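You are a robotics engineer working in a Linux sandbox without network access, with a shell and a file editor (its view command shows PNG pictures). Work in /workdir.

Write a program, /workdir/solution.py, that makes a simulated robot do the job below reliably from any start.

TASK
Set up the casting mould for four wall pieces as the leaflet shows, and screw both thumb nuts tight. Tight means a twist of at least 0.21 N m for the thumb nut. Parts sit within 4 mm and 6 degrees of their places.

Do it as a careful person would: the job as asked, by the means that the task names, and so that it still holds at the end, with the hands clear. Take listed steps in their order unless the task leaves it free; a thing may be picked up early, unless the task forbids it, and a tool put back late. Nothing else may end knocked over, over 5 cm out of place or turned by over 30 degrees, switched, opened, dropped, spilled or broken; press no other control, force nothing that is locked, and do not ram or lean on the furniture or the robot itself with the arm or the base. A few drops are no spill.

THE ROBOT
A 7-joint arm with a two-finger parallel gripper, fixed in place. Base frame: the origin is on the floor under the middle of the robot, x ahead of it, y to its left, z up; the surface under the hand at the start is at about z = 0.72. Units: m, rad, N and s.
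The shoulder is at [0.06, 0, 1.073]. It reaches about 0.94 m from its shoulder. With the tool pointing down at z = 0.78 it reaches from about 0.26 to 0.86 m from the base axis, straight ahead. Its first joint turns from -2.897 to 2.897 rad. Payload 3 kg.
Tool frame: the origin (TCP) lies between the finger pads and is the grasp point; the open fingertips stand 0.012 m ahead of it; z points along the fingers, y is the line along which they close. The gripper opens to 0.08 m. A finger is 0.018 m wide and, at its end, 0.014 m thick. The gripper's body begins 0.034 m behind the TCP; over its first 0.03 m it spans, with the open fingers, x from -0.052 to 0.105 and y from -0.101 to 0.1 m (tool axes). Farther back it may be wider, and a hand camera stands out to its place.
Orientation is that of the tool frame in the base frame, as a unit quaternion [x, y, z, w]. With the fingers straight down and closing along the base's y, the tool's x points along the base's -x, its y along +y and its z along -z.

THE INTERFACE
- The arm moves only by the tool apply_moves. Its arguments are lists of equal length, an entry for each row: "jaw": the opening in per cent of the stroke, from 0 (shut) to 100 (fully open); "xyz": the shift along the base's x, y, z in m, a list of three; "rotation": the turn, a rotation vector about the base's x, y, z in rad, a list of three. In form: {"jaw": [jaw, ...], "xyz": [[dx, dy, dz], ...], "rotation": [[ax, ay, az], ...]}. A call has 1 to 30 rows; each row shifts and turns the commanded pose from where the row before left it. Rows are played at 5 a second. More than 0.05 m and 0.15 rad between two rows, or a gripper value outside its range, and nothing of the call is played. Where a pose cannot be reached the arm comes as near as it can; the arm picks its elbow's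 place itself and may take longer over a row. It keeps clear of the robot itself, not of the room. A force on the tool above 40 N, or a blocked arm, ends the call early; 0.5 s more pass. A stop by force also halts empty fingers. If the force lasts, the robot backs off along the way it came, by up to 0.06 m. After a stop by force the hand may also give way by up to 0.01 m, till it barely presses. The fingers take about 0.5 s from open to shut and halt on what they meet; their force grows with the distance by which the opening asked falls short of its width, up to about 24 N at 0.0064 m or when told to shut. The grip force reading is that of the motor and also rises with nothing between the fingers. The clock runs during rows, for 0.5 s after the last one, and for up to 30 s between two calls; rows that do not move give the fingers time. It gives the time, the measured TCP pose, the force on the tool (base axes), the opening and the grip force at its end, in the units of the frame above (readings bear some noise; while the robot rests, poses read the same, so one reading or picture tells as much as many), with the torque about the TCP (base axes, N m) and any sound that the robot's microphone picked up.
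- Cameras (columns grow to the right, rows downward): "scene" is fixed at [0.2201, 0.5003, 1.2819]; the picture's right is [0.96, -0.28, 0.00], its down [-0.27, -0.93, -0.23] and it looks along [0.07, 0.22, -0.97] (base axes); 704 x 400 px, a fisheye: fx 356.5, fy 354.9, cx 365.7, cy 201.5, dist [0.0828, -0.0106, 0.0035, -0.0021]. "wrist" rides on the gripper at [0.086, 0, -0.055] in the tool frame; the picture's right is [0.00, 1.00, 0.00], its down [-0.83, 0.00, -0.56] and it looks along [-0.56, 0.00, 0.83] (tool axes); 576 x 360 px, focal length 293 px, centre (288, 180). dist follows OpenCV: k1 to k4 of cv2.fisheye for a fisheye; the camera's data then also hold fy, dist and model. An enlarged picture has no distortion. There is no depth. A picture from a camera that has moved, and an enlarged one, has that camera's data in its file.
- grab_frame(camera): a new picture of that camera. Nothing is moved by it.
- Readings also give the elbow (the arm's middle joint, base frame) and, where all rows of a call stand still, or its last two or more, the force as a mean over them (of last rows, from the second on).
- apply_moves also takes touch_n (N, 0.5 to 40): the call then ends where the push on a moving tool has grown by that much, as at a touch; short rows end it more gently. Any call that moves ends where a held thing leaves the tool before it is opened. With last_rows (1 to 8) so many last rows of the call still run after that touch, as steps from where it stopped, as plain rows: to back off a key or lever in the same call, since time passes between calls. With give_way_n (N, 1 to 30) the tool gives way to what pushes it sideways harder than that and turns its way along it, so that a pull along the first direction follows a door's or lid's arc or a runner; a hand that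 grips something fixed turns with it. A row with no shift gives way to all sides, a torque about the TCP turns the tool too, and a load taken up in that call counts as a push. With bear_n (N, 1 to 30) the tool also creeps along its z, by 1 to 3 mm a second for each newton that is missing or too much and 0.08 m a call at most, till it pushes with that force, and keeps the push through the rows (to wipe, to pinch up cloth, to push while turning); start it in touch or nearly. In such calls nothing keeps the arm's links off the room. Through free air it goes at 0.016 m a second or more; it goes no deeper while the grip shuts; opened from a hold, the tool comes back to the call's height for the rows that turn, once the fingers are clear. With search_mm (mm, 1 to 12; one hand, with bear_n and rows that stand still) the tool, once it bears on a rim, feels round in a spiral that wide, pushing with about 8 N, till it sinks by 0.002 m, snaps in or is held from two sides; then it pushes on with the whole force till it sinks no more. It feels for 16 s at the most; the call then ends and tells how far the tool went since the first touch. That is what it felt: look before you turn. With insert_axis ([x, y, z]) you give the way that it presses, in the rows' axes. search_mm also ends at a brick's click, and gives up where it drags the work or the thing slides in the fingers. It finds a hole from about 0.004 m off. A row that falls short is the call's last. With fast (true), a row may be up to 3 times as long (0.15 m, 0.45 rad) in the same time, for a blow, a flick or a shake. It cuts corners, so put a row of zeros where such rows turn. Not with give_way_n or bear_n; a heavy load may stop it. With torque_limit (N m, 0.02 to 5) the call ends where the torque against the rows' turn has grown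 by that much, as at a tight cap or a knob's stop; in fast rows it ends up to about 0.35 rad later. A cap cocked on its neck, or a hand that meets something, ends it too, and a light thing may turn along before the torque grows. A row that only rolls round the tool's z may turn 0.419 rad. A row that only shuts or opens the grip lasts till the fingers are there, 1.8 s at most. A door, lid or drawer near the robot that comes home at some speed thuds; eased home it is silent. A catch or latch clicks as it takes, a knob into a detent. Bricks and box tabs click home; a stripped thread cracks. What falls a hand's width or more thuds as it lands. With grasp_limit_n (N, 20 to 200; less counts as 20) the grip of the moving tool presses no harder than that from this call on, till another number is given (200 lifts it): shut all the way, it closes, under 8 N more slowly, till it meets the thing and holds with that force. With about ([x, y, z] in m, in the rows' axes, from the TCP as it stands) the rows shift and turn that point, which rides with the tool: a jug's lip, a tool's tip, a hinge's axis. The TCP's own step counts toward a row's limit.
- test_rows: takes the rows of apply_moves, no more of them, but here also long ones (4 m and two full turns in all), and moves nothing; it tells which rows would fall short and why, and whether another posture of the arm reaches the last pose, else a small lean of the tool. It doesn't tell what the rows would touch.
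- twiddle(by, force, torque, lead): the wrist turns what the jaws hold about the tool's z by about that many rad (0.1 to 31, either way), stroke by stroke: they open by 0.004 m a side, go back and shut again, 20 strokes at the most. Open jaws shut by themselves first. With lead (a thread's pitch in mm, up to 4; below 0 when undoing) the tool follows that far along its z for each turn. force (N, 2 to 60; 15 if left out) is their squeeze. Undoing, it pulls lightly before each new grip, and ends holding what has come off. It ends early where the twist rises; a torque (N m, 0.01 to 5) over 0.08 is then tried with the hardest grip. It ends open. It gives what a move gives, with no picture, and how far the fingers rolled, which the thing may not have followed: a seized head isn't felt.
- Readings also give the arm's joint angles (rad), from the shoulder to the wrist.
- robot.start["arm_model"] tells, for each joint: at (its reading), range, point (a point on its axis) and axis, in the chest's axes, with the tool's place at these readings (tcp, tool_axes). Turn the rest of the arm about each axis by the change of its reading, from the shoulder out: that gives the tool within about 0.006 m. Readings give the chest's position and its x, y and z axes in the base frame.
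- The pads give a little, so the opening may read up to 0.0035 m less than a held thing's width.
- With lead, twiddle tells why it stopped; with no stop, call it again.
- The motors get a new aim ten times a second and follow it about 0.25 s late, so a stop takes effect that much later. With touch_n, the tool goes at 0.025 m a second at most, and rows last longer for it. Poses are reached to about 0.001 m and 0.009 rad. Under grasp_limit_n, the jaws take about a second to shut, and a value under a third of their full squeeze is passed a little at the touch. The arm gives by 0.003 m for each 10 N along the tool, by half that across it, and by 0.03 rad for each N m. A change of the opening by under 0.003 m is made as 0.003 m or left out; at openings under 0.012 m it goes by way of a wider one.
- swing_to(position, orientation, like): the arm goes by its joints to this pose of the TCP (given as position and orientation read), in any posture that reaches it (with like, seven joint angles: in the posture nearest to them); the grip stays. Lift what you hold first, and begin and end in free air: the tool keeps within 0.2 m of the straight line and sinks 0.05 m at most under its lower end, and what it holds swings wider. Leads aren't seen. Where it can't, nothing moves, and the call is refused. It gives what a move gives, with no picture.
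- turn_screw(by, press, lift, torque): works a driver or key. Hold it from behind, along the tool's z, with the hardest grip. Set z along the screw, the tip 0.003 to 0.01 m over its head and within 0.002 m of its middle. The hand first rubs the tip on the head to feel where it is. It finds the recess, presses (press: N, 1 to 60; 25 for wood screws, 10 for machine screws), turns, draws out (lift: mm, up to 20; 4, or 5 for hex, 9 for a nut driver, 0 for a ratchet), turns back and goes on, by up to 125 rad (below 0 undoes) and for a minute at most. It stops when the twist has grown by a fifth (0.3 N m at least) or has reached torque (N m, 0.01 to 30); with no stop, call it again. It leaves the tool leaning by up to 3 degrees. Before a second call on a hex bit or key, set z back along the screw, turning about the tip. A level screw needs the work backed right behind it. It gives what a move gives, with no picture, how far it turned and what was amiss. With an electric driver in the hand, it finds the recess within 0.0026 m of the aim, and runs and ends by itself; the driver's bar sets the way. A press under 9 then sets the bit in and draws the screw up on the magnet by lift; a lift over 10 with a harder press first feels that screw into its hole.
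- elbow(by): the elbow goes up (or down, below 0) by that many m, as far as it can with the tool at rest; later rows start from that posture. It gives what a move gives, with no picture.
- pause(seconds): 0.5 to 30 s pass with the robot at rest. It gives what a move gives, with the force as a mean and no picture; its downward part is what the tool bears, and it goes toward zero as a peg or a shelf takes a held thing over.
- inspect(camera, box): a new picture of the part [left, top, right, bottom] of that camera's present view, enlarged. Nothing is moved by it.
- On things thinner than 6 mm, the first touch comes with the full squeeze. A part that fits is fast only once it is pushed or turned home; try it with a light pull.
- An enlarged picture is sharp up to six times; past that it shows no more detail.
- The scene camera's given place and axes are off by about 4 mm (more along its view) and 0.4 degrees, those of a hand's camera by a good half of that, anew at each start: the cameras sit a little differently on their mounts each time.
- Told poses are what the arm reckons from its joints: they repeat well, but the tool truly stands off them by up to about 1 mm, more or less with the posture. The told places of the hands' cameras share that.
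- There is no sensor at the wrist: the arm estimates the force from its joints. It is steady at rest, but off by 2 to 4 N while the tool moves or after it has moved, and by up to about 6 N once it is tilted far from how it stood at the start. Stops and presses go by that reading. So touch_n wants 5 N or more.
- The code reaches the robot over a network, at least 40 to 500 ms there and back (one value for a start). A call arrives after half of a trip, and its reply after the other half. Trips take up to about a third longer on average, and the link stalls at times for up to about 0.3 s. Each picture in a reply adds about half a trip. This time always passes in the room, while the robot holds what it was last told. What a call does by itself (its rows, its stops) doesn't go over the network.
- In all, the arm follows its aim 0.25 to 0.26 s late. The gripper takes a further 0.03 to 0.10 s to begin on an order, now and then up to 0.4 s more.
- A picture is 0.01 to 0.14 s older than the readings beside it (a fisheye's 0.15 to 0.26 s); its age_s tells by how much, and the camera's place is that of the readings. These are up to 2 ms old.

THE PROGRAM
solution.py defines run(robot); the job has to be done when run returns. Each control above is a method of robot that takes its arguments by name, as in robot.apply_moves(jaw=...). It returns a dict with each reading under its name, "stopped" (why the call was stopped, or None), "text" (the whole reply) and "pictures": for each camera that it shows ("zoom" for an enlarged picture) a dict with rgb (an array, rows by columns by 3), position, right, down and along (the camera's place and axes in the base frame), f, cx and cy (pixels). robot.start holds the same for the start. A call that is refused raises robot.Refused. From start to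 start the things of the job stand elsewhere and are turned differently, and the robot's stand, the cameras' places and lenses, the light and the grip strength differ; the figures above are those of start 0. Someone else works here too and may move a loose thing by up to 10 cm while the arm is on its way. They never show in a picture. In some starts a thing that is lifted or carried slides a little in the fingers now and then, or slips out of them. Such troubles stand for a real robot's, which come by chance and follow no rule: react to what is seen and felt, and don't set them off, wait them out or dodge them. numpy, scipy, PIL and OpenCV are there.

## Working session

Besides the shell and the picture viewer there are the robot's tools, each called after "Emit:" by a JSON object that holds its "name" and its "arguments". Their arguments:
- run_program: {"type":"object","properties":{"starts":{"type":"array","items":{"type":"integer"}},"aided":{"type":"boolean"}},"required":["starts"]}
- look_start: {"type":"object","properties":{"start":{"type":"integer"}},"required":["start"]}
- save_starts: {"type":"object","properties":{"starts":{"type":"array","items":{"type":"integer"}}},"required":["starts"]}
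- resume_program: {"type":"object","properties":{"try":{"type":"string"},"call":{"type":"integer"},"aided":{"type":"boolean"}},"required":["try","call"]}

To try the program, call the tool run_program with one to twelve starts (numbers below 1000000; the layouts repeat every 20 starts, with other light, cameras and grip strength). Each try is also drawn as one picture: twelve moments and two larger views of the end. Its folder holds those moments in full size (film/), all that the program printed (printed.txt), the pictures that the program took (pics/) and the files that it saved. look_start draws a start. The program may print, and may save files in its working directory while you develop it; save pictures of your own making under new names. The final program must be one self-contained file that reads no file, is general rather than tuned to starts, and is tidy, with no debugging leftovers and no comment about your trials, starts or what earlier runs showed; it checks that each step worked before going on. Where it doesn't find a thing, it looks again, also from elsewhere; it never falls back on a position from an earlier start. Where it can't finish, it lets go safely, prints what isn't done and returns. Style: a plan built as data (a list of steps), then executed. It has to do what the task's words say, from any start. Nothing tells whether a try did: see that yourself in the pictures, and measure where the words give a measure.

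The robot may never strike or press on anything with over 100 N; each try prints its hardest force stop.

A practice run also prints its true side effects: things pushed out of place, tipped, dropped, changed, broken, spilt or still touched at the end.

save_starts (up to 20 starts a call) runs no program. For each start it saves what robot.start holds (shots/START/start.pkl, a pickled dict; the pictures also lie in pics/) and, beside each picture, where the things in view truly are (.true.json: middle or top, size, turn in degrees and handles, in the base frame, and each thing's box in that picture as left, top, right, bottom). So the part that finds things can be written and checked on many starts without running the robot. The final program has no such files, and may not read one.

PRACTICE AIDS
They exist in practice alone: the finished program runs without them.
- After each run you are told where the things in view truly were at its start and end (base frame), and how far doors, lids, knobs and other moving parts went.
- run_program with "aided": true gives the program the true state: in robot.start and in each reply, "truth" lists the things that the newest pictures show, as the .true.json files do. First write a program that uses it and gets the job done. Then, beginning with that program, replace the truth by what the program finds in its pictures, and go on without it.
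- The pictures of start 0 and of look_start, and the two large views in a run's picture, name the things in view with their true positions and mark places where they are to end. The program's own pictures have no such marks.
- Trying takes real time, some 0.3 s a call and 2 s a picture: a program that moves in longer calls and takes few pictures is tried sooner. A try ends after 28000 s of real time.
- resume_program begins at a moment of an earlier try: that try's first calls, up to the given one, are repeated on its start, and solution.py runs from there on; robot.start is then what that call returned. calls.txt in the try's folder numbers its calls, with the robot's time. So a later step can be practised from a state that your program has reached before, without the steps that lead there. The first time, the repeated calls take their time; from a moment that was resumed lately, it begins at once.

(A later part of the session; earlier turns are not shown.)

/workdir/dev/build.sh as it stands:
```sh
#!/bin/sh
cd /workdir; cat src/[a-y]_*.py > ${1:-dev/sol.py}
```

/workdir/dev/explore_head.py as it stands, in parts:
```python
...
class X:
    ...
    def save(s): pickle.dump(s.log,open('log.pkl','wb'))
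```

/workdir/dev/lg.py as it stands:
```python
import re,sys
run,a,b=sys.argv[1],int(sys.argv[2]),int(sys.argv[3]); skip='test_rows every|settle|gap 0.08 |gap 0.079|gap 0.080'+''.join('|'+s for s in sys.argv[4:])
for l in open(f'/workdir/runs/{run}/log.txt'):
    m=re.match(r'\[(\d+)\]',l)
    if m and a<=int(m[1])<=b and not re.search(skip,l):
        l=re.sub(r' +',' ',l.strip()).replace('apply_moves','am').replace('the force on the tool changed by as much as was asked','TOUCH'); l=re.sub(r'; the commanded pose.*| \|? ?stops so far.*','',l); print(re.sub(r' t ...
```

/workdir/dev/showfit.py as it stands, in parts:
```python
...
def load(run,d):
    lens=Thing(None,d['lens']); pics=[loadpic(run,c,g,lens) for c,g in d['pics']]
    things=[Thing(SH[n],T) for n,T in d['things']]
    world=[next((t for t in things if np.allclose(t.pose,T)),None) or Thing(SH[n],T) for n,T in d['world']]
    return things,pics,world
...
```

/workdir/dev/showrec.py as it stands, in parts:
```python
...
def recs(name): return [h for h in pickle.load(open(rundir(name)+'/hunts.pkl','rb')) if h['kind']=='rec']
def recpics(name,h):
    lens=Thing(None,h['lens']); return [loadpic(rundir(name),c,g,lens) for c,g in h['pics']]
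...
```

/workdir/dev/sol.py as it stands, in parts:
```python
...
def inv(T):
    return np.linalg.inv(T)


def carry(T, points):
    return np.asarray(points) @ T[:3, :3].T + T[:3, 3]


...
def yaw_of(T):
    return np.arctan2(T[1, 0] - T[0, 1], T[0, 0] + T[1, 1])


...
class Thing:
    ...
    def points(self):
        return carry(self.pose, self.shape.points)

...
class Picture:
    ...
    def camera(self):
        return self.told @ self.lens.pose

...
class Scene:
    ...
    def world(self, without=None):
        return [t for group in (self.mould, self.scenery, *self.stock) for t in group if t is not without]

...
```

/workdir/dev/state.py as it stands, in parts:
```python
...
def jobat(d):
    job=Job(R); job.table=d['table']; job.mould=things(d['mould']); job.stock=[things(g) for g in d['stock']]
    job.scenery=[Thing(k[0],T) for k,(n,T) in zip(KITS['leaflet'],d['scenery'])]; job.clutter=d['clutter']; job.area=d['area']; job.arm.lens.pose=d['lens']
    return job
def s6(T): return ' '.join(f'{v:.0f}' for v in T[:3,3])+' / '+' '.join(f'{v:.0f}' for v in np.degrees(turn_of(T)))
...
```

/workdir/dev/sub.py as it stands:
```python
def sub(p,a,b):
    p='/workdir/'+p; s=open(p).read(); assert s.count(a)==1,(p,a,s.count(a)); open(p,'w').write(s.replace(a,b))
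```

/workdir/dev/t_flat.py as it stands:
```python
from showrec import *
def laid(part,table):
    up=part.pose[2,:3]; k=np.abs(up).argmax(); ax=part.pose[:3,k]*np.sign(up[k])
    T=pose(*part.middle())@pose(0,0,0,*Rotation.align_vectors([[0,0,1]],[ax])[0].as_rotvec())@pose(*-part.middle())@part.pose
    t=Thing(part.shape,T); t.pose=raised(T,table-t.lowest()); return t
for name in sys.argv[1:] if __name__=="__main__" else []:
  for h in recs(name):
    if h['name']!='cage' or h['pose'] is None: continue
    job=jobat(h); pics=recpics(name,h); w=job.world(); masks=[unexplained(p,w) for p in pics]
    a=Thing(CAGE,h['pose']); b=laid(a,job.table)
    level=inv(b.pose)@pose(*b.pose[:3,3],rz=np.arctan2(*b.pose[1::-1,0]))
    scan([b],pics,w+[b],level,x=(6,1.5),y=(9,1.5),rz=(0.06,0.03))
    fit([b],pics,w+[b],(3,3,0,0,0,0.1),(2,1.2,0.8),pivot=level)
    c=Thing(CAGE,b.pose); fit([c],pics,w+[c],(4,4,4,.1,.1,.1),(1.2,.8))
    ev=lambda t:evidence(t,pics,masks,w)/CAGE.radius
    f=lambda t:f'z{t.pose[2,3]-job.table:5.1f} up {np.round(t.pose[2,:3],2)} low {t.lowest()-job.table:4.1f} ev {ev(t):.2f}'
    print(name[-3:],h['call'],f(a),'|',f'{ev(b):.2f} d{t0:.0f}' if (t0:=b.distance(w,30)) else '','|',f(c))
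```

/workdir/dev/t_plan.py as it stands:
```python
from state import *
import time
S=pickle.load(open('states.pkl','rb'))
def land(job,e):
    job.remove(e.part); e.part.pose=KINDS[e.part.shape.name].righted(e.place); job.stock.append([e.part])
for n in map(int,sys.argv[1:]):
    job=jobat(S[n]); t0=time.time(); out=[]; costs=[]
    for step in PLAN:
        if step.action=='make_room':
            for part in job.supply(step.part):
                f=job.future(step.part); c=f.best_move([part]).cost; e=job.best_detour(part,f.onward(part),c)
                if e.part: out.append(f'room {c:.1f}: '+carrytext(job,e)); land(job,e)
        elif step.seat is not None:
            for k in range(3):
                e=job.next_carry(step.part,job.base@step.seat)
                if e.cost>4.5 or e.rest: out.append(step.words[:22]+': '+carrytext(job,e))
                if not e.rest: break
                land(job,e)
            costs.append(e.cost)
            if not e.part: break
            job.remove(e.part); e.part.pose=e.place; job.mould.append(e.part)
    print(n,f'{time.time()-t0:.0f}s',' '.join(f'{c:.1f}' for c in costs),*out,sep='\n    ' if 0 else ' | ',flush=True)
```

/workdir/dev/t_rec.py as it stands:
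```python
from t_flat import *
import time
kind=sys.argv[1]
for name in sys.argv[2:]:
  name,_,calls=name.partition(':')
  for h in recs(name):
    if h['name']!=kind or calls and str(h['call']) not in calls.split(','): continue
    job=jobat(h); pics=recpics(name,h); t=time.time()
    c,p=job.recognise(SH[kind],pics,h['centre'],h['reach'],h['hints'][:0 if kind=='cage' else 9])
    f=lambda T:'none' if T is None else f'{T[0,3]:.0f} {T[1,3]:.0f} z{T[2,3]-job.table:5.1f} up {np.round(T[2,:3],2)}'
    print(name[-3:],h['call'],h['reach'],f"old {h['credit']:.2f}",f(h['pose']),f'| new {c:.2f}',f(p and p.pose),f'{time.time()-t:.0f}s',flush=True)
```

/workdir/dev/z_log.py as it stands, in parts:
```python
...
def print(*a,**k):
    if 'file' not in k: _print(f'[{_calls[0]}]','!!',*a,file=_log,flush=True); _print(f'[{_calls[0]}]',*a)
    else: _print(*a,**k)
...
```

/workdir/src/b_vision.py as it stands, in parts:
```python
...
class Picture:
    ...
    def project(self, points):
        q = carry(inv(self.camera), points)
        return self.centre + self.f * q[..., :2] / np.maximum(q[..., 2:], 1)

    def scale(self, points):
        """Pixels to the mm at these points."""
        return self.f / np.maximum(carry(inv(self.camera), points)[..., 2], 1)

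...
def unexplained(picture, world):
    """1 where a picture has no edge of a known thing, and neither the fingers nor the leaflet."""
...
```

```bash
cd /workdir/dev; grep -E "INJECT|!!|recognise|checked|STEP" ../runs/025_start132/log.txt | cut -c1-200 | tail -18; cat showrec.py | head -30; sed -n '/^def unexplained/,/^def evidence/p' ../src/b_vision.py
```

```text
[298]   recognise cage reach 150 credit 0.00  (6.6s)
[298]   recognise cage reach 280 credit 3.10 538.9 447.9 721.6 / 104.9 145.7 2.5 (7.8s)
[307]   recognise cage reach 150 credit 3.09 538.8 447.9 720.6 / 105.6 145.7 0.3 (8.2s)
[309]   checked cage 28.97 from 105.2 128.0 -20.3 / 41.9 175.0 0.2 grip -22.9 -0.2 -30.0 / -164.2 -73.3 -0.2 w 37 open 44 tilt 0.00 vague DETOUR -337.5 -69.0 -20.5 / -18.6 -179.0 -0.2 topples (28.3s)
[317] !! hang cage 2 in its notches: the cage has slipped out
[328]   recognise cage reach 150 credit 0.29 448.4 447.8 736.0 / -68.4 26.9 -39.9 (6.7s)
[328]   recognise cage reach 280 credit 0.00  (6.7s)
[337]   recognise cage reach 150 credit 1.09 474.0 422.3 723.0 / 43.5 106.8 95.6 (6.5s)
[357]   recognise cage reach 600 credit 0.36 763.1 76.4 734.1 / -65.5 -32.3 42.4 (15.4s)
[366]   recognise cage reach 150 credit 0.17 420.4 435.8 732.2 / 160.5 -67.9 -27.6 (6.1s)
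[366]   recognise cage reach 280 credit 0.04 423.6 427.0 725.1 / 150.0 -61.6 -11.2 (6.8s)
[375]   recognise cage reach 150 credit 0.52 457.1 439.5 736.7 / -79.9 36.0 -33.3 (7.3s)
[395]   recognise cage reach 600 credit 0.74 764.8 75.6 727.7 / -76.7 -36.9 39.9 (15.5s)
[404]   recognise cage reach 150 credit 0.11 412.2 439.1 716.0 / 157.9 -64.0 -7.0 (6.9s)
[404]   recognise cage reach 280 credit 0.04 427.4 431.7 722.1 / -165.8 68.9 3.3 (6.9s)
[413]   recognise cage reach 150 credit 1.02 469.9 426.6 723.8 / 43.9 106.7 95.9 (7.3s)
[433]   recognise cage reach 600 credit 0.99 826.4 14.6 721.4 / -58.2 139.2 -59.8 (13.8s)
[433] !! Stopped, as the cage can't be found. Not done: hang cage 2 in its notches; hang cage 3 in its notches; hang cage 4 in its notches; lay the clamp bar on the studs; screw the left thumb nut tig
from state import *
def recs(name): return [h for h in pickle.load(open(rundir(name)+'/hunts.pkl','rb')) if h['kind']=='rec']
def recpics(name,h):
    lens=Thing(None,h['lens']); return [loadpic(rundir(name),c,g,lens) for c,g in h['pics']]
if __name__=='__main__':
    ims=[];lab=[]; name=sys.argv[1]
    for h in recs(name):
        if str(h['call']) in sys.argv[2:]:
            job=jobat(h); t=[Thing(SH[h['name']],h['pose'])] if h['pose'] is not None else []
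            for p in recpics(name,h)[:3]:
                ims.append(draw(p,t,job.world()+t)); lab.append(f"{h['call']} {h['credit']:.2f}")
    sheet(ims,'/tmp/s2.png',3,lab)
def unexplained(picture, world):
    """1 where a picture has no edge of a known thing, and neither the fingers nor the leaflet."""
    mask = np.ones(picture.rgb.shape[:2], np.uint8)
    points, tangents = edges_of(world)
    seen = picture.shows(points, world, 0)
    strokes = np.stack([picture.project(points[seen] + s * tangents[seen]) for s in (-1, 1)], 1)
    cv2.polylines(mask, np.round(strokes).astype(np.int32), False, 0, 2)
    return mask * picture.unmasked([t for t in world if t.shape.name == "leaflet"])


def straight_edges(picture, mask):
    """The ends of a picture's straight edges within the mask."""
    detector = cv2.createLineSegmentDetector()
    found = [detector.detect(picture.rgb[..., k].astype(np.uint8))[0] for k in (0, 2)]
    ends = np.concatenate([np.zeros((0, 1, 4))] + [f for f in found if f is not None]).reshape(-1, 2, 2)
    ends = ends[norm(ends[:, 1] - ends[:, 0]) > 12]
    along = np.linspace(ends[:, 0], ends[:, 1], 12, axis=1)
    return ends[lookup(mask, along).mean(1) > 0.4] if len(ends) else ends


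def edges_in_space(pictures, masks, table, centre, reach, count=30):
    """The ends of the plainest straight edges that several pictures share."""
    flat, found = [straight_edges(p, mask) for p, mask in zip(pictures, masks)], []
    for i, j in itertools.permutations(range(len(pictures)), 2):
        eye, other = pictures[i].camera[:3, 3], pictures[j].camera[:3, 3]
        rays = pictures[i].rays(flat[i])
        planes = np.cross(*pictures[j].rays(flat[j]).transpose(1, 0, 2))
        depth = planes @ (other - eye) / (rays @ planes.T + 1e-12)
        ends = eye + depth.transpose(0, 2, 1)[..., None] * rays[:, None]
        span = flat[j][:, 1] - flat[j][:, 0]
        share = ((pictures[j].project(ends) - flat[j][:, :1]) * span[:, None]).sum(-1) / norm(span)[:, None] ** 2
        keep = (np.abs(ends[..., 2] - table - 90) < 94) & (norm(ends[..., :2] - centre[:2]) < reach)
        found.append(ends[(keep & (np.abs(share - 0.5) < 0.7)).all(-1)])
    ends = np.concatenate(found)
    ends = ends[norm(ends[:, 1] - ends[:, 0]) > 15]
    if not len(ends):
        return []
    points, span = np.linspace(ends[:, 0], ends[:, 1], 12, axis=1), ends[:, 1] - ends[:, 0]
    scores = np.sort([p.agreement(p.field(0.8), points, span[:, None] / 100).mean(1) for p in pictures], axis=0)
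    merit, chosen = scores[-3:].mean(0) ** 2 * np.sqrt(np.minimum(norm(span), 80)), []
    while len(chosen) < count and merit.max() > 0:
        chosen.append(ends[merit.argmax()])
        merit[np.minimum(norm(ends - chosen[-1]).max(1), norm(ends[:, ::-1] - chosen[-1]).max(1)) < 5] = 0
    return chosen


def poses_on(shape, ends):
    """The poses of a shape in which one of its plain edges runs along the given one."""
    rolls = [pose(rx=angle) for angle in np.arange(0, 2 * PI, PI / 24)]
    length, poses = norm(ends[1] - ends[0]), [np.zeros((0, 4, 4))]
    for (a, b), (start, end) in itertools.product(shape.plain, (ends, ends[::-1])):
        spare = norm(b - a) - length
        if -8 < spare < 3 * length:
            slides = np.array([pose(-x) for x in np.linspace(0, spare, int(min(abs(spare) / 3, 12)) + 2)])
            laid = frame_along(start, end - start) @ slides[:, None] @ rolls @ inv(frame_along(a, b - a))
            poses.append(laid.reshape(-1, 4, 4))
    return np.concatenate(poses)


def blobs(pictures, masks, centre, reach, size, count=10):
    """Points, level with the centre, round which the pictures show a patch of edges within their masks."""
    spots = centre + np.mgrid[-reach:reach:3, -reach:reach:3, 0:1].T[0]
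    total, views = 0, 0
    for picture, mask in zip(pictures, masks):
        edges, width = norm(picture.field(1.0)) * mask, int(size * picture.f / (picture.camera[2, 3] - centre[2]))
        patch = cv2.blur(edges, (width, width)) - cv2.blur(edges, (2 * width, 2 * width))
        seen = lookup(picture.unmasked(), picture.project(spots))
        total, views = total + seen * np.sqrt(np.maximum(lookup(patch, picture.project(spots)), 0)), views + seen
    score, found = total / (views + 1), []
    for _ in range(count):
        found.append(spots[np.unravel_index(score.argmax(), score.shape)])
        score[norm(spots - found[-1]) < size / 2] = -1
    return found


def poses_on_rim(middle):
    """The poses of a nut that stands on its rim near a point."""
    turns = np.array([pose(rz=k * PI / 10) @ pose(rx=PI / 2) @ pose(z=6) for k in range(20)])
    shifts = np.array([pose(*middle + [x, y, 0]) for x, y in itertools.product(np.arange(-8, 9, 2), repeat=2)])
    return (shifts[:, None] @ turns).reshape(-1, 4, 4)


def likely_poses(shape, families, pictures, masks, table, count=36):
    """Of some arrays of poses for a shape, those that the edges within the masks bear out best."""
    some = np.linspace(0, len(shape.points) - 1, 110).astype(int)
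    eyes = Rotation.create_group("I").apply([[170, 290, 90]])
    in_sight = np.array([~Thing(shape, np.eye(4)).hides(shape.points[some], eye) for eye in eyes])
    fields = [picture.field(1.3) * mask[..., None] for picture, mask in zip(pictures, masks)]
    guesses = []
    for poses in families:
        poses = poses[(poses[:, 2, :3] @ shape.corners.T).min(1) + poses[:, 2, 3] > table - 7]
        if not len(poses):
            continue
        turns, scores = poses[:, :3, :3].transpose(0, 2, 1), 0
        points, tangents = shape.points[some] @ turns + poses[:, None, :3, 3], shape.tangents[some] @ turns
        for picture, field in zip(pictures, fields):
            towards = (turns @ (picture.camera[:3, 3] - poses[:, :3, 3])[..., None])[..., 0]
            borne = picture.agreement(field, points, tangents) - 0.15
            scores = scores + (borne * in_sight[(towards @ eyes.T).argmax(1)]).sum(1)
        for _ in range(3):
            best = scores.argmax()
            guesses.append((scores[best], poses[best]))
            scores[norm(points - points[best]).max(1) < 10] = -np.inf
    found = []
    for score, guess in sorted(guesses, key=first, reverse=True):
        if score > 0 and not any(near(guess, other, 4, 0.12) for other in found):
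            found.append(guess)
    return found[:count]


@dataclass
class Marks:
    """Model points that a picture shows, and the edges that it has next to them."""
    picture: Picture
    points: np.ndarray
    normals: np.ndarray
    pixels: np.ndarray
    weights: np.ndarray
    misses: np.ndarray

    @classmethod
    def find(cls, things, picture, world, reach):
        points, tangents = edges_of(things)
        seen = picture.shows(points, world)
        if seen.sum() < 3:
            return None
        points, normals = points[seen], picture.normals(points[seen], tangents[seen])
        uv, scale = picture.project(points), picture.scale(points)
        limit = np.clip(reach * scale, 1.5, 25)[:, None]
        offsets = np.arange(-int(limit.max()) - 5, int(limit.max()) + 5.1, 0.5)
        lines = uv[:, None] + normals[:, None] * offsets[:, None]
        beside = (normals[:, ::-1] * [1, -1] * np.clip(0.35 * scale, 0.5, 1.5)[:, None])[:, None]
        profile = np.mean([lookup(picture.rgb, np.clip(lines + k * beside, 0, picture.size - 1))
                           for k in range(-2, 3)], 0)
        slope = 2 * norm(ndimage.gaussian_filter1d(profile, 1.6, axis=1, order=1))
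        before, here, after = slope[:, :-2], slope[:, 1:-1], slope[:, 2:]
        peaks = (here >= before) & (here > after) & (np.abs(offsets[1:-1]) <= limit)
        merit = peaks * np.minimum(here, 20) * np.exp(-(offsets[1:-1] / limit) ** 2)
        at = np.arange(len(points)), merit.argmax(1)
        offset = offsets[1:-1][at[1]] + 0.25 * (before - after)[at] / ((before + after - 2 * here)[at] - 1e-9)
        weights = peaks[at] * np.clip((here[at] - 2.5) / 8, 0, 1)
        offset = np.where(peaks[at], offset, 0)
        misses = np.where(weights > 0.1, np.abs(offset) / np.maximum(0.5 * scale, 0.8), np.inf)
        return cls(picture, carry(inv(things[0].pose), points), normals, uv + normals * offset[:, None],
                   weights, misses)

    def equations(self, anchor, pivot):
        """The misfits, and how they change with moves about the pivot and with the camera's pose."""
        to_camera, points = inv(self.picture.camera) @ anchor @ pivot, carry(inv(pivot), self.points)
        q = carry(to_camera, points)
        flat = q[:, :2] / q[:, 2:]
        misfit = ((self.picture.centre + self.picture.f * flat - self.pixels) * self.normals).sum(1)
        g = self.picture.f / q[:, 2:] * np.column_stack([self.normals, -(self.normals * flat).sum(1)])
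        h = g @ to_camera[:3, :3]
        return misfit, np.hstack([h, np.cross(points, h), -g, -np.cross(q, g)])


def marks_of(things, pictures, world, reach):
    return [m for m in (Marks.find(things, p, world, reach) for p in pictures) if m]


def fit(things, pictures, world, freedom, reaches=(1.5, 0.9, 0.6), lens_freedom=(0,) * 6, given=None,
        pivot=np.eye(4)):
    """Fits a group of things to the edges in the pictures, or to the given marks.

    freedom tells how far the group may be off, along and about the pivot's axes.
    Returns the share of its visible edges that the pictures bear out.
    """
    stiffness = 1 / np.maximum(np.r_[freedom, lens_freedom], 1e-7) ** 2
    lens, moved = pictures[0].lens, np.zeros(12)
    for reach in reaches:
        marks = given or marks_of(things, pictures, world, reach)
        for _ in range(4):
            normal, drive = np.diag(stiffness), stiffness * moved
            for m in marks:
                misfit, rates = m.equations(things[0].pose, pivot)
                slack = np.maximum(0.3 * reach * m.picture.scale(carry(things[0].pose, m.points)), 0.6)
                weighted = rates.T * (0.25 * m.weights / (1 + (misfit / slack) ** 2))
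                normal, drive = normal + weighted @ rates, drive + weighted @ misfit
            step = -np.linalg.solve(normal, drive)
            anchor = things[0].pose @ pivot
            shift(things, anchor @ pose(*step[:6]) @ inv(anchor))
            lens.pose = lens.pose @ pose(*step[6:])
            moved += step
    return support(things, pictures, world)


def support(things, pictures, world):
    """The share of the things' visible edges that the pictures bear out."""
    marks = marks_of(things, pictures, world, 1.5)
    return sum((m.misses < 1).sum() for m in marks) / max(sum(len(m.misses) for m in marks), 30)


def evidence(thing, pictures, masks, world):
```

```bash
cd /workdir/dev; sed -i 's/f.onward(part)/f.carrier(part)/' t_plan.py; python showrec.py 025_start132 328 366; python -c "
from PIL import Image
im=Image.open('/tmp/s2.png'); print(im.size); im.thumbnail((1400,1400)); im.save('/tmp/s2.png')"; python lg.py 025_start132 307 319 'fit '
```

```text
(1728, 1440)
[307] recognise cage reach 150 credit 3.09 538.8 447.9 720.6 / 105.6 145.7 0.3 (8.2s)
[309] checked cage 28.97 from 105.2 128.0 -20.3 / 41.9 175.0 0.2 grip -22.9 -0.2 -30.0 / -164.2 -73.3 -0.2 w 37 open 44 tilt 0.00 vague DETOUR -337.5 -69.0 -20.5 / -18.6 -179.0 -0.2 topples (28.3s)
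[310] am 19 [0.5462, 0.4259, 0.8219] F [-0.5, -2.1, 2.2] gap 0.0441
[311] am 10 {'touch_n': 12} [0.5457, 0.426, 0.7776] F [-1.4, -0.5, 1.0] gap 0.0441
[314] am 2 [0.546, 0.426, 0.7722] F [-0.4, -1.0, 1.9] gap 0.0441
[315] am 7 {'touch_n': 10} [0.5462, 0.4262, 0.7499] F [-1.2, -0.4, 0.5] gap 0.0441
[316] am 3 [0.5459, 0.426, 0.7499] F [-1.9, -1.8, -0.5] gap 0.0108
[317] am 6 [0.5463, 0.4263, 0.7749] F [-1.6, -0.4, 1.7] gap 0.0 stopped in row 6: the held thing left the tool
[317] !! hang cage 2 in its notches: the cage has slipped out
[318] am 7 [0.5466, 0.427, 0.8153] F [-1.6, -1.7, -0.2] gap 0.0
[319] am 5 [0.5464, 0.4257, 0.9104] F [-0.9, -2.1, -0.3] gap 0.0
```

View /tmp/s2.png

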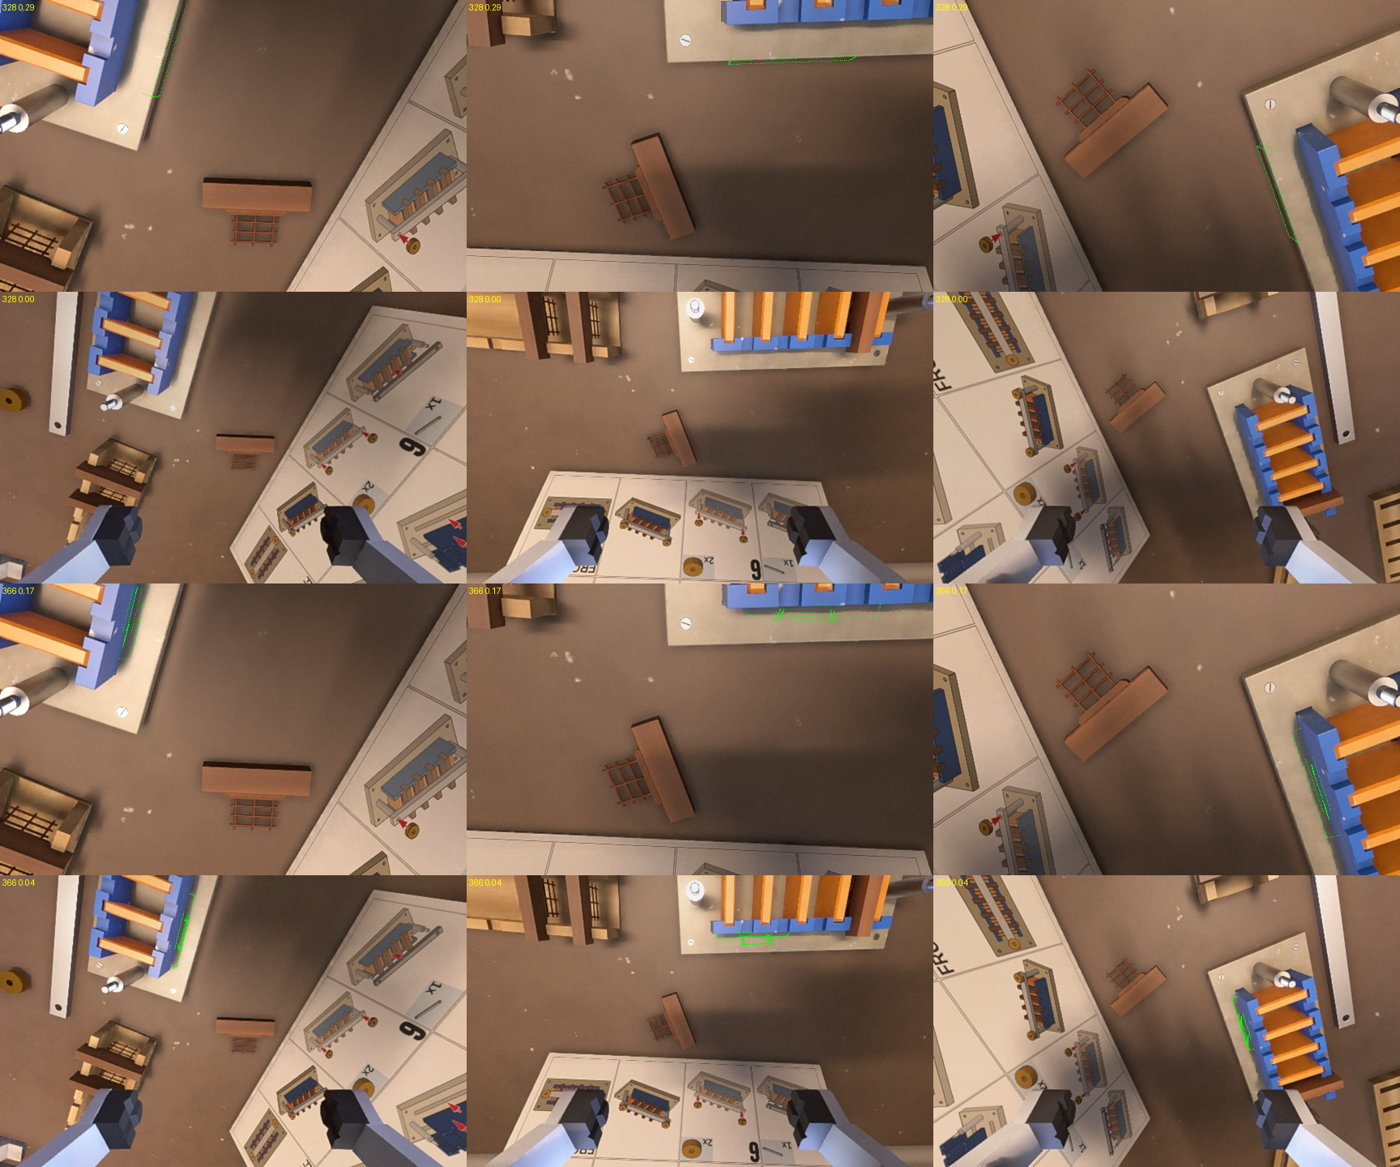

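```bash
cd /workdir/dev; cat > t_leaf.py <<'EOF'
from showrec import *
import glob,os
for run in sorted(glob.glob('/workdir/runs/02[45]_*')):
    name=os.path.basename(run)
    try: H=pickle.load(open(run+'/hunts.pkl','rb'))
    except Exception as e: continue
    job=jobat(H[0]); print(name, s6(inv(job.base)@job.scenery[0].pose) if job.scenery else None)
name='025_start132'; h=[h for h in recs(name) if h['call']==328][0]; job=jobat(h); ims=[]
for p in recpics(name,h)[:3]:
    m=unexplained(p,job.world()); ims.append((p.rgb*(0.4+0.6*m[...,None])).astype(np.uint8))
from PIL import Image
im=Image.fromarray(np.hstack(ims)); im.thumbnail((1300,1300)); im.save('/tmp/s2.png')
EOF
python t_leaf.py; sed -n '/^class Picture/,/^def unexplained/p' ../src/b_vision.py
```

```text
024_start112 96 157 -20 / 0 0 -8
024_start113 -72 155 -20 / -0 0 2
024_start114 25 173 -20 / -0 -0 -1
024_start115 115 97 -20 / 0 -0 -0
024_start116 66 164 -20 / 0 -0 -1
024_start117 -48 165 -20 / -0 -0 -5
024_start118 4 144 -20 / 0 -0 -1
024_start119 -27 178 -20 / -0 0 -11
024_start120 129 91 -20 / 0 0 0
024_start121 -135 176 -20 / 0 -0 -11
024_start122 13 181 -20 / 0 0 -5
024_start123 -65 136 -20 / -0 -0 -2
025_start124 14 182 -20 / -0 0 -0
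025_start125 -64 191 -20 / 0 -0 3
025_start126 74 139 -20 / 0 -0 15
025_start127 -5 165 -20 / -0 -0 -1
025_start128 -40 155 -20 / 0 0 3
025_start129 -107 180 -20 / 0 -0 3
025_start130 53 156 -20 / 0 -0 5
025_start131 13 176 -20 / 0 -0 -2
025_start132 96 157 -20 / -0 -0 -8
025_start133 -72 155 -20 / -0 0 2
025_start134 25 173 -20 / 0 -0 -1
025_start135 115 97 -20 / 0 -0 -0
class Picture:
    """A picture of the wrist camera. The lens thing's pose is the error of the camera's mount."""

    def __init__(self, data, gap, lens):
        self.rgb = data["rgb"].astype(np.float32)
        self.size = np.array(self.rgb.shape[1::-1])
        self.f, self.centre = data["f"], np.array([data["cx"], data["cy"]]) - 0.5
        axes = np.column_stack([data[key] for key in ("right", "down", "along")])
        self.told = pose(*np.multiply(data["position"], 1000), *Rotation.from_matrix(axes).as_rotvec())
        self.tool = self.told @ inv(MOUNT)
        self.fingers = Thing(fingers(round(gap)), self.tool)
        self.lens = lens

    @property
    def camera(self):
        return self.told @ self.lens.pose

    def project(self, points):
        q = carry(inv(self.camera), points)
        return self.centre + self.f * q[..., :2] / np.maximum(q[..., 2:], 1)

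    def scale(self, points):
        """Pixels to the mm at these points."""
        return self.f / np.maximum(carry(inv(self.camera), points)[..., 2], 1)

    def shows(self, points, world, margin=5):
        uv = self.project(points)
        seen = ((uv > margin) & (uv < self.size - margin)).all(1)
        seen[seen] = visible(points[seen], self.camera[:3, 3], [self.fingers, *world])
        return seen

    def rays(self, uv):
        """The directions in which these pixels look."""
        flat = (uv - self.centre) / self.f
        return np.concatenate([flat, np.ones_like(flat[..., :1])], -1) @ self.camera[:3, :3].T

    def field(self, blur):
        """The edge field of the blurred picture, as two planes."""
        field = edge_field(cv2.GaussianBlur(self.rgb, (0, 0), blur), 5.0 / max(blur, 1) ** 0.7)
        return np.dstack([field.real, field.imag]).astype(np.float32)

    def agreement(self, field, points, tangents):
        """How well the field bears out rows of edge points: 1 at the best."""
        uv = self.project(points)
        along = (self.project(points + tangents) - uv) @ np.array([1, 1j], np.complex64)
        across = -along ** 2 / (np.abs(along) ** 2 + 1e-9)
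        found = np.concatenate([lookup(field, uv[k:k + 30000]) for k in range(0, len(uv), 30000)])
        return found[..., 0] * across.real + found[..., 1] * across.imag

    def normals(self, points, tangents):
        along = self.project(points + 0.1 * tangents) - self.project(points)
        return along[:, ::-1] * [1, -1] / (norm(along)[:, None] + 1e-9)

    def unmasked(self, things=()):
        """1 where the fingers and these things leave the view free."""
        mask = np.ones(self.rgb.shape[:2], np.uint8)
        for thing in (self.fingers, *things):
            for box in thing.shape.corners.reshape(-1, 8, 3):
                outline = cv2.convexHull(self.project(carry(thing.pose, box)).astype(np.int32))
                cv2.fillConvexPoly(mask, outline, 0)
        return cv2.erode(mask, np.ones((9, 9), np.uint8))


def lookup(image, uv):
    """The image's values at an array of pixel positions; zero outside."""
    flat = uv.reshape(len(uv), -1, 2).astype(np.float32)
    return cv2.remap(image, flat, None, cv2.INTER_LINEAR).reshape(uv.shape[:-1] + image.shape[2:])


def slopes(image):
    return (cv2.Sobel(image, cv2.CV_32F, 1, 0) + 1j * cv2.Sobel(image, cv2.CV_32F, 0, 1)) / 8


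def edge_field(image, faint):
    """exp(2i x the direction across the edge) wherever the image has an edge that is not faint."""
    square = (slopes(image) ** 2).sum(-1)
    return square / (np.abs(square) + faint ** 2)


def plan_views(pictures, height, corner, cells, cell):
    """Each picture laid onto a level plane, with a mask of the cells that it covers."""
    grid = np.array([[cell, 0, corner[0]], [0, cell, corner[1]], [0, 0, height], [0, 0, 1]])
    for picture in pictures:
        lens = np.array([[picture.f, 0, picture.centre[0]], [0, picture.f, picture.centre[1]], [0, 0, 1]])
        warp = dict(M=lens @ inv(picture.camera)[:3] @ grid, dsize=tuple(cells),
                    flags=cv2.INTER_LINEAR | cv2.WARP_INVERSE_MAP)
        blur = 0.6 * cell * picture.f / (picture.camera[2, 3] - height)
        yield (cv2.warpPerspective(cv2.GaussianBlur(picture.rgb, (0, 0), blur), **warp),
               cv2.erode(cv2.warpPerspective(picture.unmasked(), **warp), np.ones((5, 5), np.uint8)))


def plan_edges(pictures, *plane):
    """The mean edge field of the pictures on a level plane."""
    total, count = 0, 0
    for image, covered in plan_views(pictures, *plane):
        total, count = total + covered * edge_field(image, 5.0), count + covered
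    return (total / np.maximum(count, 1)).astype(np.complex64)


def busy_spots(pictures, height, centre, reach, cell=3.0):
    """Points at this height through which no picture sees a plain surface."""
    corner, cells = centre[:2] - reach, [int(2 * reach / cell)] * 2
    busy, count = True, 0
    for image, covered in plan_views(pictures, height, corner, cells, cell):
        sharp = covered * (np.abs(edge_field(image, 14.0)) > 0.5)
        busy, count = busy & (cv2.dilate(sharp, np.ones((5, 5), np.uint8)) >= covered), count + covered
    solid = cv2.erode((busy & (count >= 2)).astype(np.uint8), np.ones((3, 3), np.uint8))
    rows, columns = np.nonzero(solid[::2, ::2])
    return np.column_stack([corner[0] + 2 * cell * columns, corner[1] + 2 * cell * rows, rows * 0 + height])


def search(things, pictures, table, centre, reach, yaws, cell, count=4):
    """Looks for a group of things, modelled about the origin, standing within reach of the centre.

    Returns the likeliest (score, pose) pairs.
    """
    points, tangents = edges_of(things)
    keep = np.abs(tangents[:, 2]) < 0.3
    for x, y in itertools.product((-2e4, 2e4), repeat=2):
        keep &= visible(points, [x, y, 1e5], things)
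    spots, turns = points[keep, :2] @ [1, 1j], (tangents[keep, :2] @ [1j, -1]) ** 2
    heights = points[keep, 2]
    layer = np.round((heights.max() - heights) / 7)
    layers = [layer == k for k in np.unique(layer) if np.mean(layer == k) > 0.1]
    half = np.broadcast_to(reach, 2) + np.abs(spots).max()
    cells = [fft.next_fast_len(int(2 * h / cell) + 2) for h in half]
    corner = np.asarray(centre[:2]) - half
    spectra = [fft.fft2(plan_edges(pictures, table + np.median(heights[k]), corner, cells, cell))
               for k in layers]
    best, best_yaw = np.full(cells[::-1], -1.0, np.float32), np.zeros(cells[::-1])
    for yaw in yaws:
        product = 0
        for k, spectrum in zip(layers, spectra):
            at = np.round(spots[k] * np.exp(1j * yaw) / cell)
            template = np.zeros(cells[::-1], np.complex64)
            np.add.at(template, (at.imag.astype(int), at.real.astype(int)), turns[k] * np.exp(2j * yaw))
            product = product + spectrum * np.conj(fft.fft2(template))
        score = fft.ifft2(product).real / np.sum(layers)
        best_yaw[score > best] = yaw
        best = np.maximum(best, score)
    x, y = np.meshgrid(corner[0] + cell * np.arange(cells[0]), corner[1] + cell * np.arange(cells[1]))
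    best[(np.abs(np.dstack([x, y]) - centre[:2]) > reach).any(-1)] = -1
    found = []
    for _ in range(count):
        peak = np.unravel_index(best.argmax(), best.shape)
        found.append((best[peak], pose(x[peak], y[peak], table, rz=best_yaw[peak])))
        best[np.hypot(x - x[peak], y - y[peak]) < 25] = -1
    return found


def scan(things, pictures, world, pivot=np.eye(4), **spans):
    """Moves a group of things to the best pose of a grid round a pivot, given in its first member's frame.

    Each span is (reach, step) for a shift along, or a turn about, one of the pivot's axes.
    """
    steps = [spans.get(axis, (0, 1)) for axis in ("x", "y", "z", "rx", "ry", "rz")]
    axes = [np.arange(-round(reach / step), round(reach / step) + 1) * step for reach, step in steps]
    grid = np.array(list(itertools.product(*axes)))
    turns = Rotation.from_rotvec(-grid[:, 3:]).as_matrix()
    anchor = things[0].pose @ pivot
    points, tangents = edges_of(things)
    coarseness = max(step for reach, step in steps[:3] if reach)
    score = np.zeros(len(grid))
    for picture in pictures:
        seen = np.flatnonzero(picture.shows(points, world))
        if len(seen) < 10:
            continue
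        chosen = seen[np.linspace(0, len(seen) - 1, min(len(seen), 250)).astype(int)]
        field = picture.field(max(0.7, 0.3 * coarseness * np.median(picture.scale(points[chosen]))))
        for some in (slice(k, k + 300) for k in range(0, len(grid), 300)):
            moved = carry(inv(anchor), points[chosen]) @ turns[some] + grid[some, None, :3]
            turned = tangents[chosen] @ anchor[:3, :3] @ turns[some] @ anchor[:3, :3].T
            score[some] += len(seen) * picture.agreement(field, carry(anchor, moved), turned).mean(1)
    score *= 1 - 0.04 * (norm(grid[:, :3]) / norm(grid[0, :3])) ** 2       # in doubt, they stay where they are
    shift(things, anchor @ pose(*grid[score.argmax()]) @ inv(anchor))


def unexplained(picture, world):
```

View /tmp/s2.png

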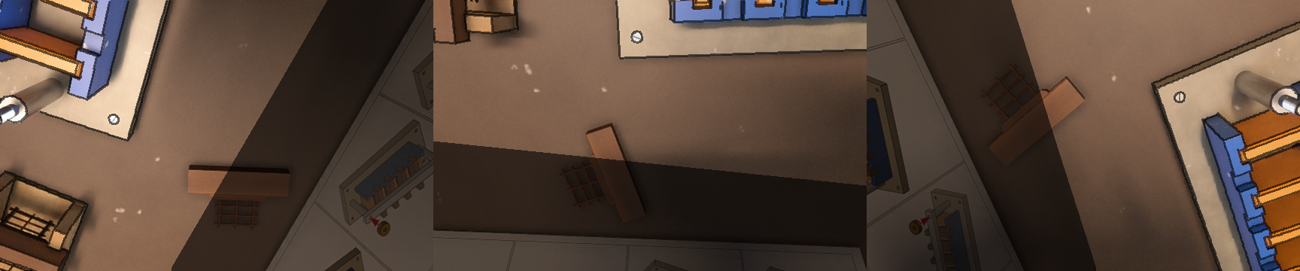

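```bash
cd /workdir/dev; cat > t_leaf.py <<'EOF'
from showrec import *
import glob,os,json
for run in sorted(glob.glob('/workdir/runs/02[45]_*'))[:20]:
    name=os.path.basename(run); lay=int(name.split('start')[1])%20
    H=pickle.load(open(run+'/hunts.pkl','rb')); job=jobat(H[0])
    T=[t for f in glob.glob(f'/workdir/shots/{lay}/**/*.true.json',recursive=True) for t in (lambda j:j if isinstance(j,list) else j.get('things',j))(json.load(open(f))) if 'leaflet' in str(t)]
    if not T: print(name,'no truth'); continue
    t=T[0]
    if lay==12: print(t)
    mid=np.array(t.get('middle') or t.get('top'))*1000
    print(name, s6(inv(job.base)@job.scenery[0].pose),'true middle in the fitted frame',np.round(carry(job.scenery[0].back,mid)),t.get('size'),t.get('turn_deg',t.get('turn')),round(np.degrees(yaw_of(job.scenery[0].pose))))
EOF
python t_leaf.py
```

```text
{'name': 'leaflet', 'centre': [0.629, 0.531, 0.853], 'size': [0.42, 0.193, 0.265], 'yaw': -53.0, 'tilt': 0, 'foot_top_z': [0.72, 0.985], 'box': [242, 120, 576, 360]}Traceback (most recent call last):
  File "/workdir/dev/t_leaf.py", line 10, in <module>
    mid=np.array(t.get('middle') or t.get('top'))*1000
        ~~~~~~~~~~~~~~~~~~~~~~~~~~~~~~~~~~~~~~~~~^~~~~
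TypeError: unsupported operand type(s) for *: 'NoneType' and 'int'
```

```bash
cd /workdir/dev; sed -i "s/t.get('middle') or t.get('top')/t['centre']/; s/t.get('turn_deg',t.get('turn'))/t['yaw']/" t_leaf.py; python t_leaf.py
```

```text
{'name': 'leaflet', 'centre': [0.629, 0.531, 0.853], 'size': [0.42, 0.193, 0.265], 'yaw': -53.0, 'tilt': 0, 'foot_top_z': [0.72, 0.985], 'box': [242, 120, 576, 360]}
024_start112 96 157 -20 / 0 0 -8 true middle in the fitted frame [ -0.  95. 133.] [0.42, 0.193, 0.265] -53.0 -53
024_start113 -72 155 -20 / -0 0 2 true middle in the fitted frame [ -2.  93. 132.] [0.42, 0.193, 0.265] -88.0 -88
024_start114 25 173 -20 / -0 -0 -1 true middle in the fitted frame [  1.  94. 133.] [0.42, 0.193, 0.265] -91.0 -91
024_start115 no truth
024_start116 66 164 -20 / 0 -0 -1 true middle in the fitted frame [  0.  94. 133.] [0.42, 0.193, 0.265] -46.0 -46
024_start117 -48 165 -20 / -0 -0 -5 true middle in the fitted frame [  0.  94. 134.] [0.42, 0.193, 0.265] -140.0 -140
024_start118 no truth
024_start119 no truth
024_start120 no truth
024_start121 no truth
024_start122 no truth
024_start123 no truth
025_start124 no truth
025_start125 no truth
025_start126 no truth
025_start127 no truth
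025_start128 no truth
025_start129 no truth
025_start130 no truth
025_start131 no truth
```

```bash
cd /workdir; cat > dev/e.py <<'EOF'
from sub import sub
sub('src/b_vision.py','''                outline = cv2.convexHull(self.project(carry(thing.pose, box)).astype(np.int32))
                cv2.fillConvexPoly(mask, outline, 0)
''','''                points = carry(thing.pose, np.linspace(box[:, None], box, 16).reshape(-1, 3))
                ahead = points[self.scale(points) < self.f / 10]
                if len(ahead):
                    cv2.fillConvexPoly(mask, cv2.convexHull(self.project(ahead).astype(np.int32)), 0)
''')
EOF
python dev/e.py; dev/build.sh; cd dev; python t_rec.py cage 025_start132:328,366,404 2>&1 | cut -c1-200
```

```text
132 328 150 old 0.29 448 448 z 15.8 up [ 0.03 -0.95  0.31] | new 0.29 448 448 z 15.8 up [ 0.03 -0.95  0.31] 6s
132 328 280 old 0.00 none | new 0.00 none 6s
132 366 150 old 0.17 420 436 z 12.1 up [-0.26  0.18 -0.95] | new 0.16 420 436 z 12.1 up [-0.26  0.18 -0.95] 5s
132 366 280 old 0.04 424 427 z  4.9 up [-0.01  0.33 -0.94] | new 0.04 424 427 z  4.9 up [-0.01  0.33 -0.94] 6s
132 404 150 old 0.11 412 439 z -4.2 up [-0.01  0.18 -0.98] | new 0.11 412 439 z -4.2 up [-0.01  0.18 -0.98] 6s
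132 404 280 old 0.04 427 432 z  2.0 up [-0.04  0.01 -1.  ] | new 0.04 427 432 z  2.0 up [-0.04  0.01 -1.  ] 6s
```

```bash
cd /workdir/dev; grep -n "ahead" sol.py | head; cat > t_leaf.py <<'EOF'
from showrec import *
name='025_start132'; h=[h for h in recs(name) if h['call']==328][0]; job=jobat(h); ims=[]
print([s6(t.pose) for t in job.scenery],[t.shape.boxes.tolist() for t in job.scenery])
for p in recpics(name,h)[:3]:
    m=unexplained(p,job.world()); im=(p.rgb*(0.4+0.6*m[...,None])).astype(np.uint8).copy()
    for t in job.scenery:
        for u in p.project(t.points()): 
            if np.abs(u).max()<2000: cv2.circle(im,tuple(int(v) for v in u),2,(0,255,0),-1)
    print('camera',np.round(carry(job.scenery[0].back,p.camera[:3,3])))
    ims.append(im)
from PIL import Image
im=Image.fromarray(np.hstack(ims)); im.thumbnail((1300,1300)); im.save('/tmp/s2.png')
EOF
python t_leaf.py
```

```text
408:                ahead = points[self.scale(points) < self.f / 10]
409:                if len(ahead):
410:                    cv2.fillConvexPoly(mask, cv2.convexHull(self.project(ahead).astype(np.int32)), 0)
['553 475 720 / -0 0 -53', '553 475 720 / -25 12 -52'] [[[[-210.0, 0.0, 0.0], [210.0, 2.0, 1.0]]], [[[-210.0, 0.0, 0.0], [210.0, 50.0, 297.0]]]]
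camera [-79. -73. 323.]
camera [  23. -128.  324.]
camera [112. -55. 323.]
```

View /tmp/s2.png

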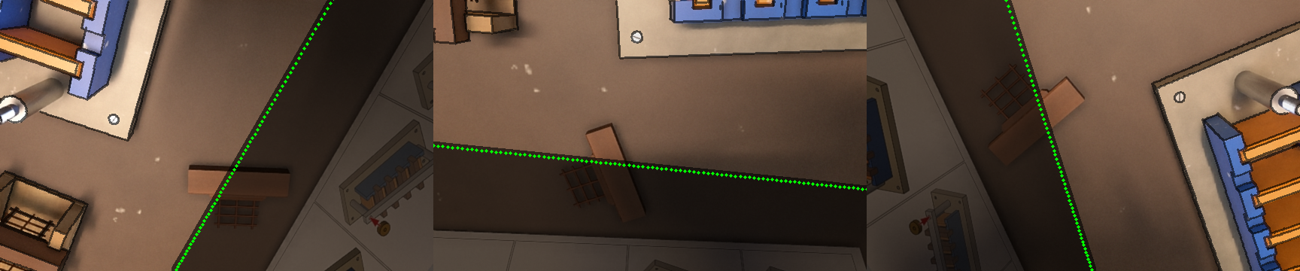

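```bash
cd /workdir/dev; grep -E "INJECT|!!|recognise|checked|stopped" ../runs/025_start132/log.txt | cut -c1-210 | head -40 | tail -32; ls ../runs/025_start132/film; cat > t_leaf.py <<'EOF'
from showrec import *
name='025_start132'; ims=[]; lab=[]
for h in recs(name):
    if h['call']>330 or h['reach']!=150: continue
    job=jobat(h); p=recpics(name,h)[1]; im=p.rgb.astype(np.uint8).copy()
    for t in job.scenery:
        for u in p.project(t.points()): 
            if np.abs(u).max()<2000: cv2.circle(im,tuple(int(v) for v in u),2,(0,255,0),-1)
    cv2.putText(im,str(h['call']),(5,30),0,1,(255,255,0),2); ims.append(im)
from PIL import Image
while len(ims)%3: ims.append(ims[0]*0)
im=Image.fromarray(np.vstack([np.hstack(ims[k:k+3]) for k in range(0,len(ims),3)])); im.thumbnail((1100,1100)); im.save('/tmp/s2.png')
EOF
python t_leaf.py
```

```text
[107]   checked side 0.17 from -327.9 17.3 47.4 / -0.1 -0.0 -19.5 grip 0.0 0.0 -5.0 / 0.0 -0.0 180.0 w 12 open 24 tilt 0.00 (0.0s)
[128]   checked plate 2.23 from -209.6 -162.6 34.7 / -0.1 -0.2 -88.3 grip 0.0 0.0 -3.0 / 0.0 -0.0 180.0 w 10 open 22 tilt 0.00 (3.0s)
[148]   checked plate 2.22 from -164.8 -161.3 34.8 / -0.0 -0.0 -88.2 grip 0.0 0.0 -3.0 / 0.0 -0.0 180.0 w 10 open 22 tilt 0.00 (3.0s)
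[168]   checked plate 2.23 from -253.1 -163.9 35.4 / -0.1 -0.0 -88.2 grip 0.0 0.0 -3.0 / 0.0 -0.0 180.0 w 10 open 22 tilt 0.00 (2.0s)
[188]   checked plate 1.83 from -296.6 -165.6 35.1 / -0.0 -0.0 -88.1 grip 0.0 0.0 -3.0 / 0.0 -0.0 0.0 w 10 open 22 tilt 0.00 (0.6s)
[210]   checked plate 1.96 from -340.4 -166.8 36.0 / -0.1 0.0 -88.2 grip 0.0 0.0 -3.0 / 0.0 -0.0 0.0 w 10 open 22 tilt 0.00 (0.3s)
[232]   checked cage 0.21 from 364.3 -13.2 47.0 / 0.0 0.1 -96.0 grip 0.0 0.0 -0.5 / 0.0 -0.0 180.0 w 12 open 24 tilt 0.00 (0.2s)
[252]   checked cage 0.20 from 316.4 -7.7 47.9 / -0.0 -0.0 -96.0 grip 0.0 0.0 -0.5 / 0.0 -0.0 180.0 w 12 open 24 tilt 0.00 (0.3s)
[261] INJECT cage tool over table 189
[263] !! hang cage 2 in its notches: the cage has slipped out
[273]   recognise cage reach 150 credit 4.10 599.1 193.0 785.1 / -21.1 60.1 -130.0 (8.8s)
[275]   checked cage 2.44 from 328.0 -9.7 44.3 / -37.1 41.4 -89.4 grip 0.0 0.0 -0.5 / 0.0 -0.0 180.0 w 12 open 24 tilt 0.87 (1.5s)
[286] INJECT cage tool over table 189
[288] !! hang cage 2 in its notches: the cage has slipped out
[298]   recognise cage reach 150 credit 0.00  (6.6s)
[298]   recognise cage reach 280 credit 3.10 538.9 447.9 721.6 / 104.9 145.7 2.5 (7.8s)
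[307]   recognise cage reach 150 credit 3.09 538.8 447.9 720.6 / 105.6 145.7 0.3 (8.2s)
[309]   checked cage 28.97 from 105.2 128.0 -20.3 / 41.9 175.0 0.2 grip -22.9 -0.2 -30.0 / -164.2 -73.3 -0.2 w 37 open 44 tilt 0.00 vague DETOUR -337.5 -69.0 -20.5 / -18.6 -179.0 -0.2 topples (28.3s)
[317]     apply_moves 6  t643.3 [0.5463, 0.4263, 0.7749] F [-1.6, -0.4, 1.7] gap 0.0 q1 0.969 stopped in row 6: the held thing left the tool; the commanded pose is now the measured one
[317] !! hang cage 2 in its notches: the cage has slipped out
[328]   recognise cage reach 150 credit 0.29 448.4 447.8 736.0 / -68.4 26.9 -39.9 (6.7s)
[328]   recognise cage reach 280 credit 0.00  (6.7s)
[337]   recognise cage reach 150 credit 1.09 474.0 422.3 723.0 / 43.5 106.8 95.6 (6.5s)
[357]   recognise cage reach 600 credit 0.36 763.1 76.4 734.1 / -65.5 -32.3 42.4 (15.4s)
[366]   recognise cage reach 150 credit 0.17 420.4 435.8 732.2 / 160.5 -67.9 -27.6 (6.1s)
[366]   recognise cage reach 280 credit 0.04 423.6 427.0 725.1 / 150.0 -61.6 -11.2 (6.8s)
[375]   recognise cage reach 150 credit 0.52 457.1 439.5 736.7 / -79.9 36.0 -33.3 (7.3s)
[395]   recognise cage reach 600 credit 0.74 764.8 75.6 727.7 / -76.7 -36.9 39.9 (15.5s)
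[404]   recognise cage reach 150 credit 0.11 412.2 439.1 716.0 / 157.9 -64.0 -7.0 (6.9s)
[404]   recognise cage reach 280 credit 0.04 427.4 431.7 722.1 / -165.8 68.9 3.3 (6.9s)
[413]   recognise cage reach 150 credit 1.02 469.9 426.6 723.8 / 43.9 106.7 95.9 (7.3s)
[433]   recognise cage reach 600 credit 0.99 826.4 14.6 721.4 / -58.2 139.2 -59.8 (13.8s)
00_0s.png
01_32s.png
02_92s.png
03_119s.png
04_153s.png
05_210s.png
06_283s.png
07_358s.png
08_443s.png
09_559s.png
10_752s.png
11_930s.png
```

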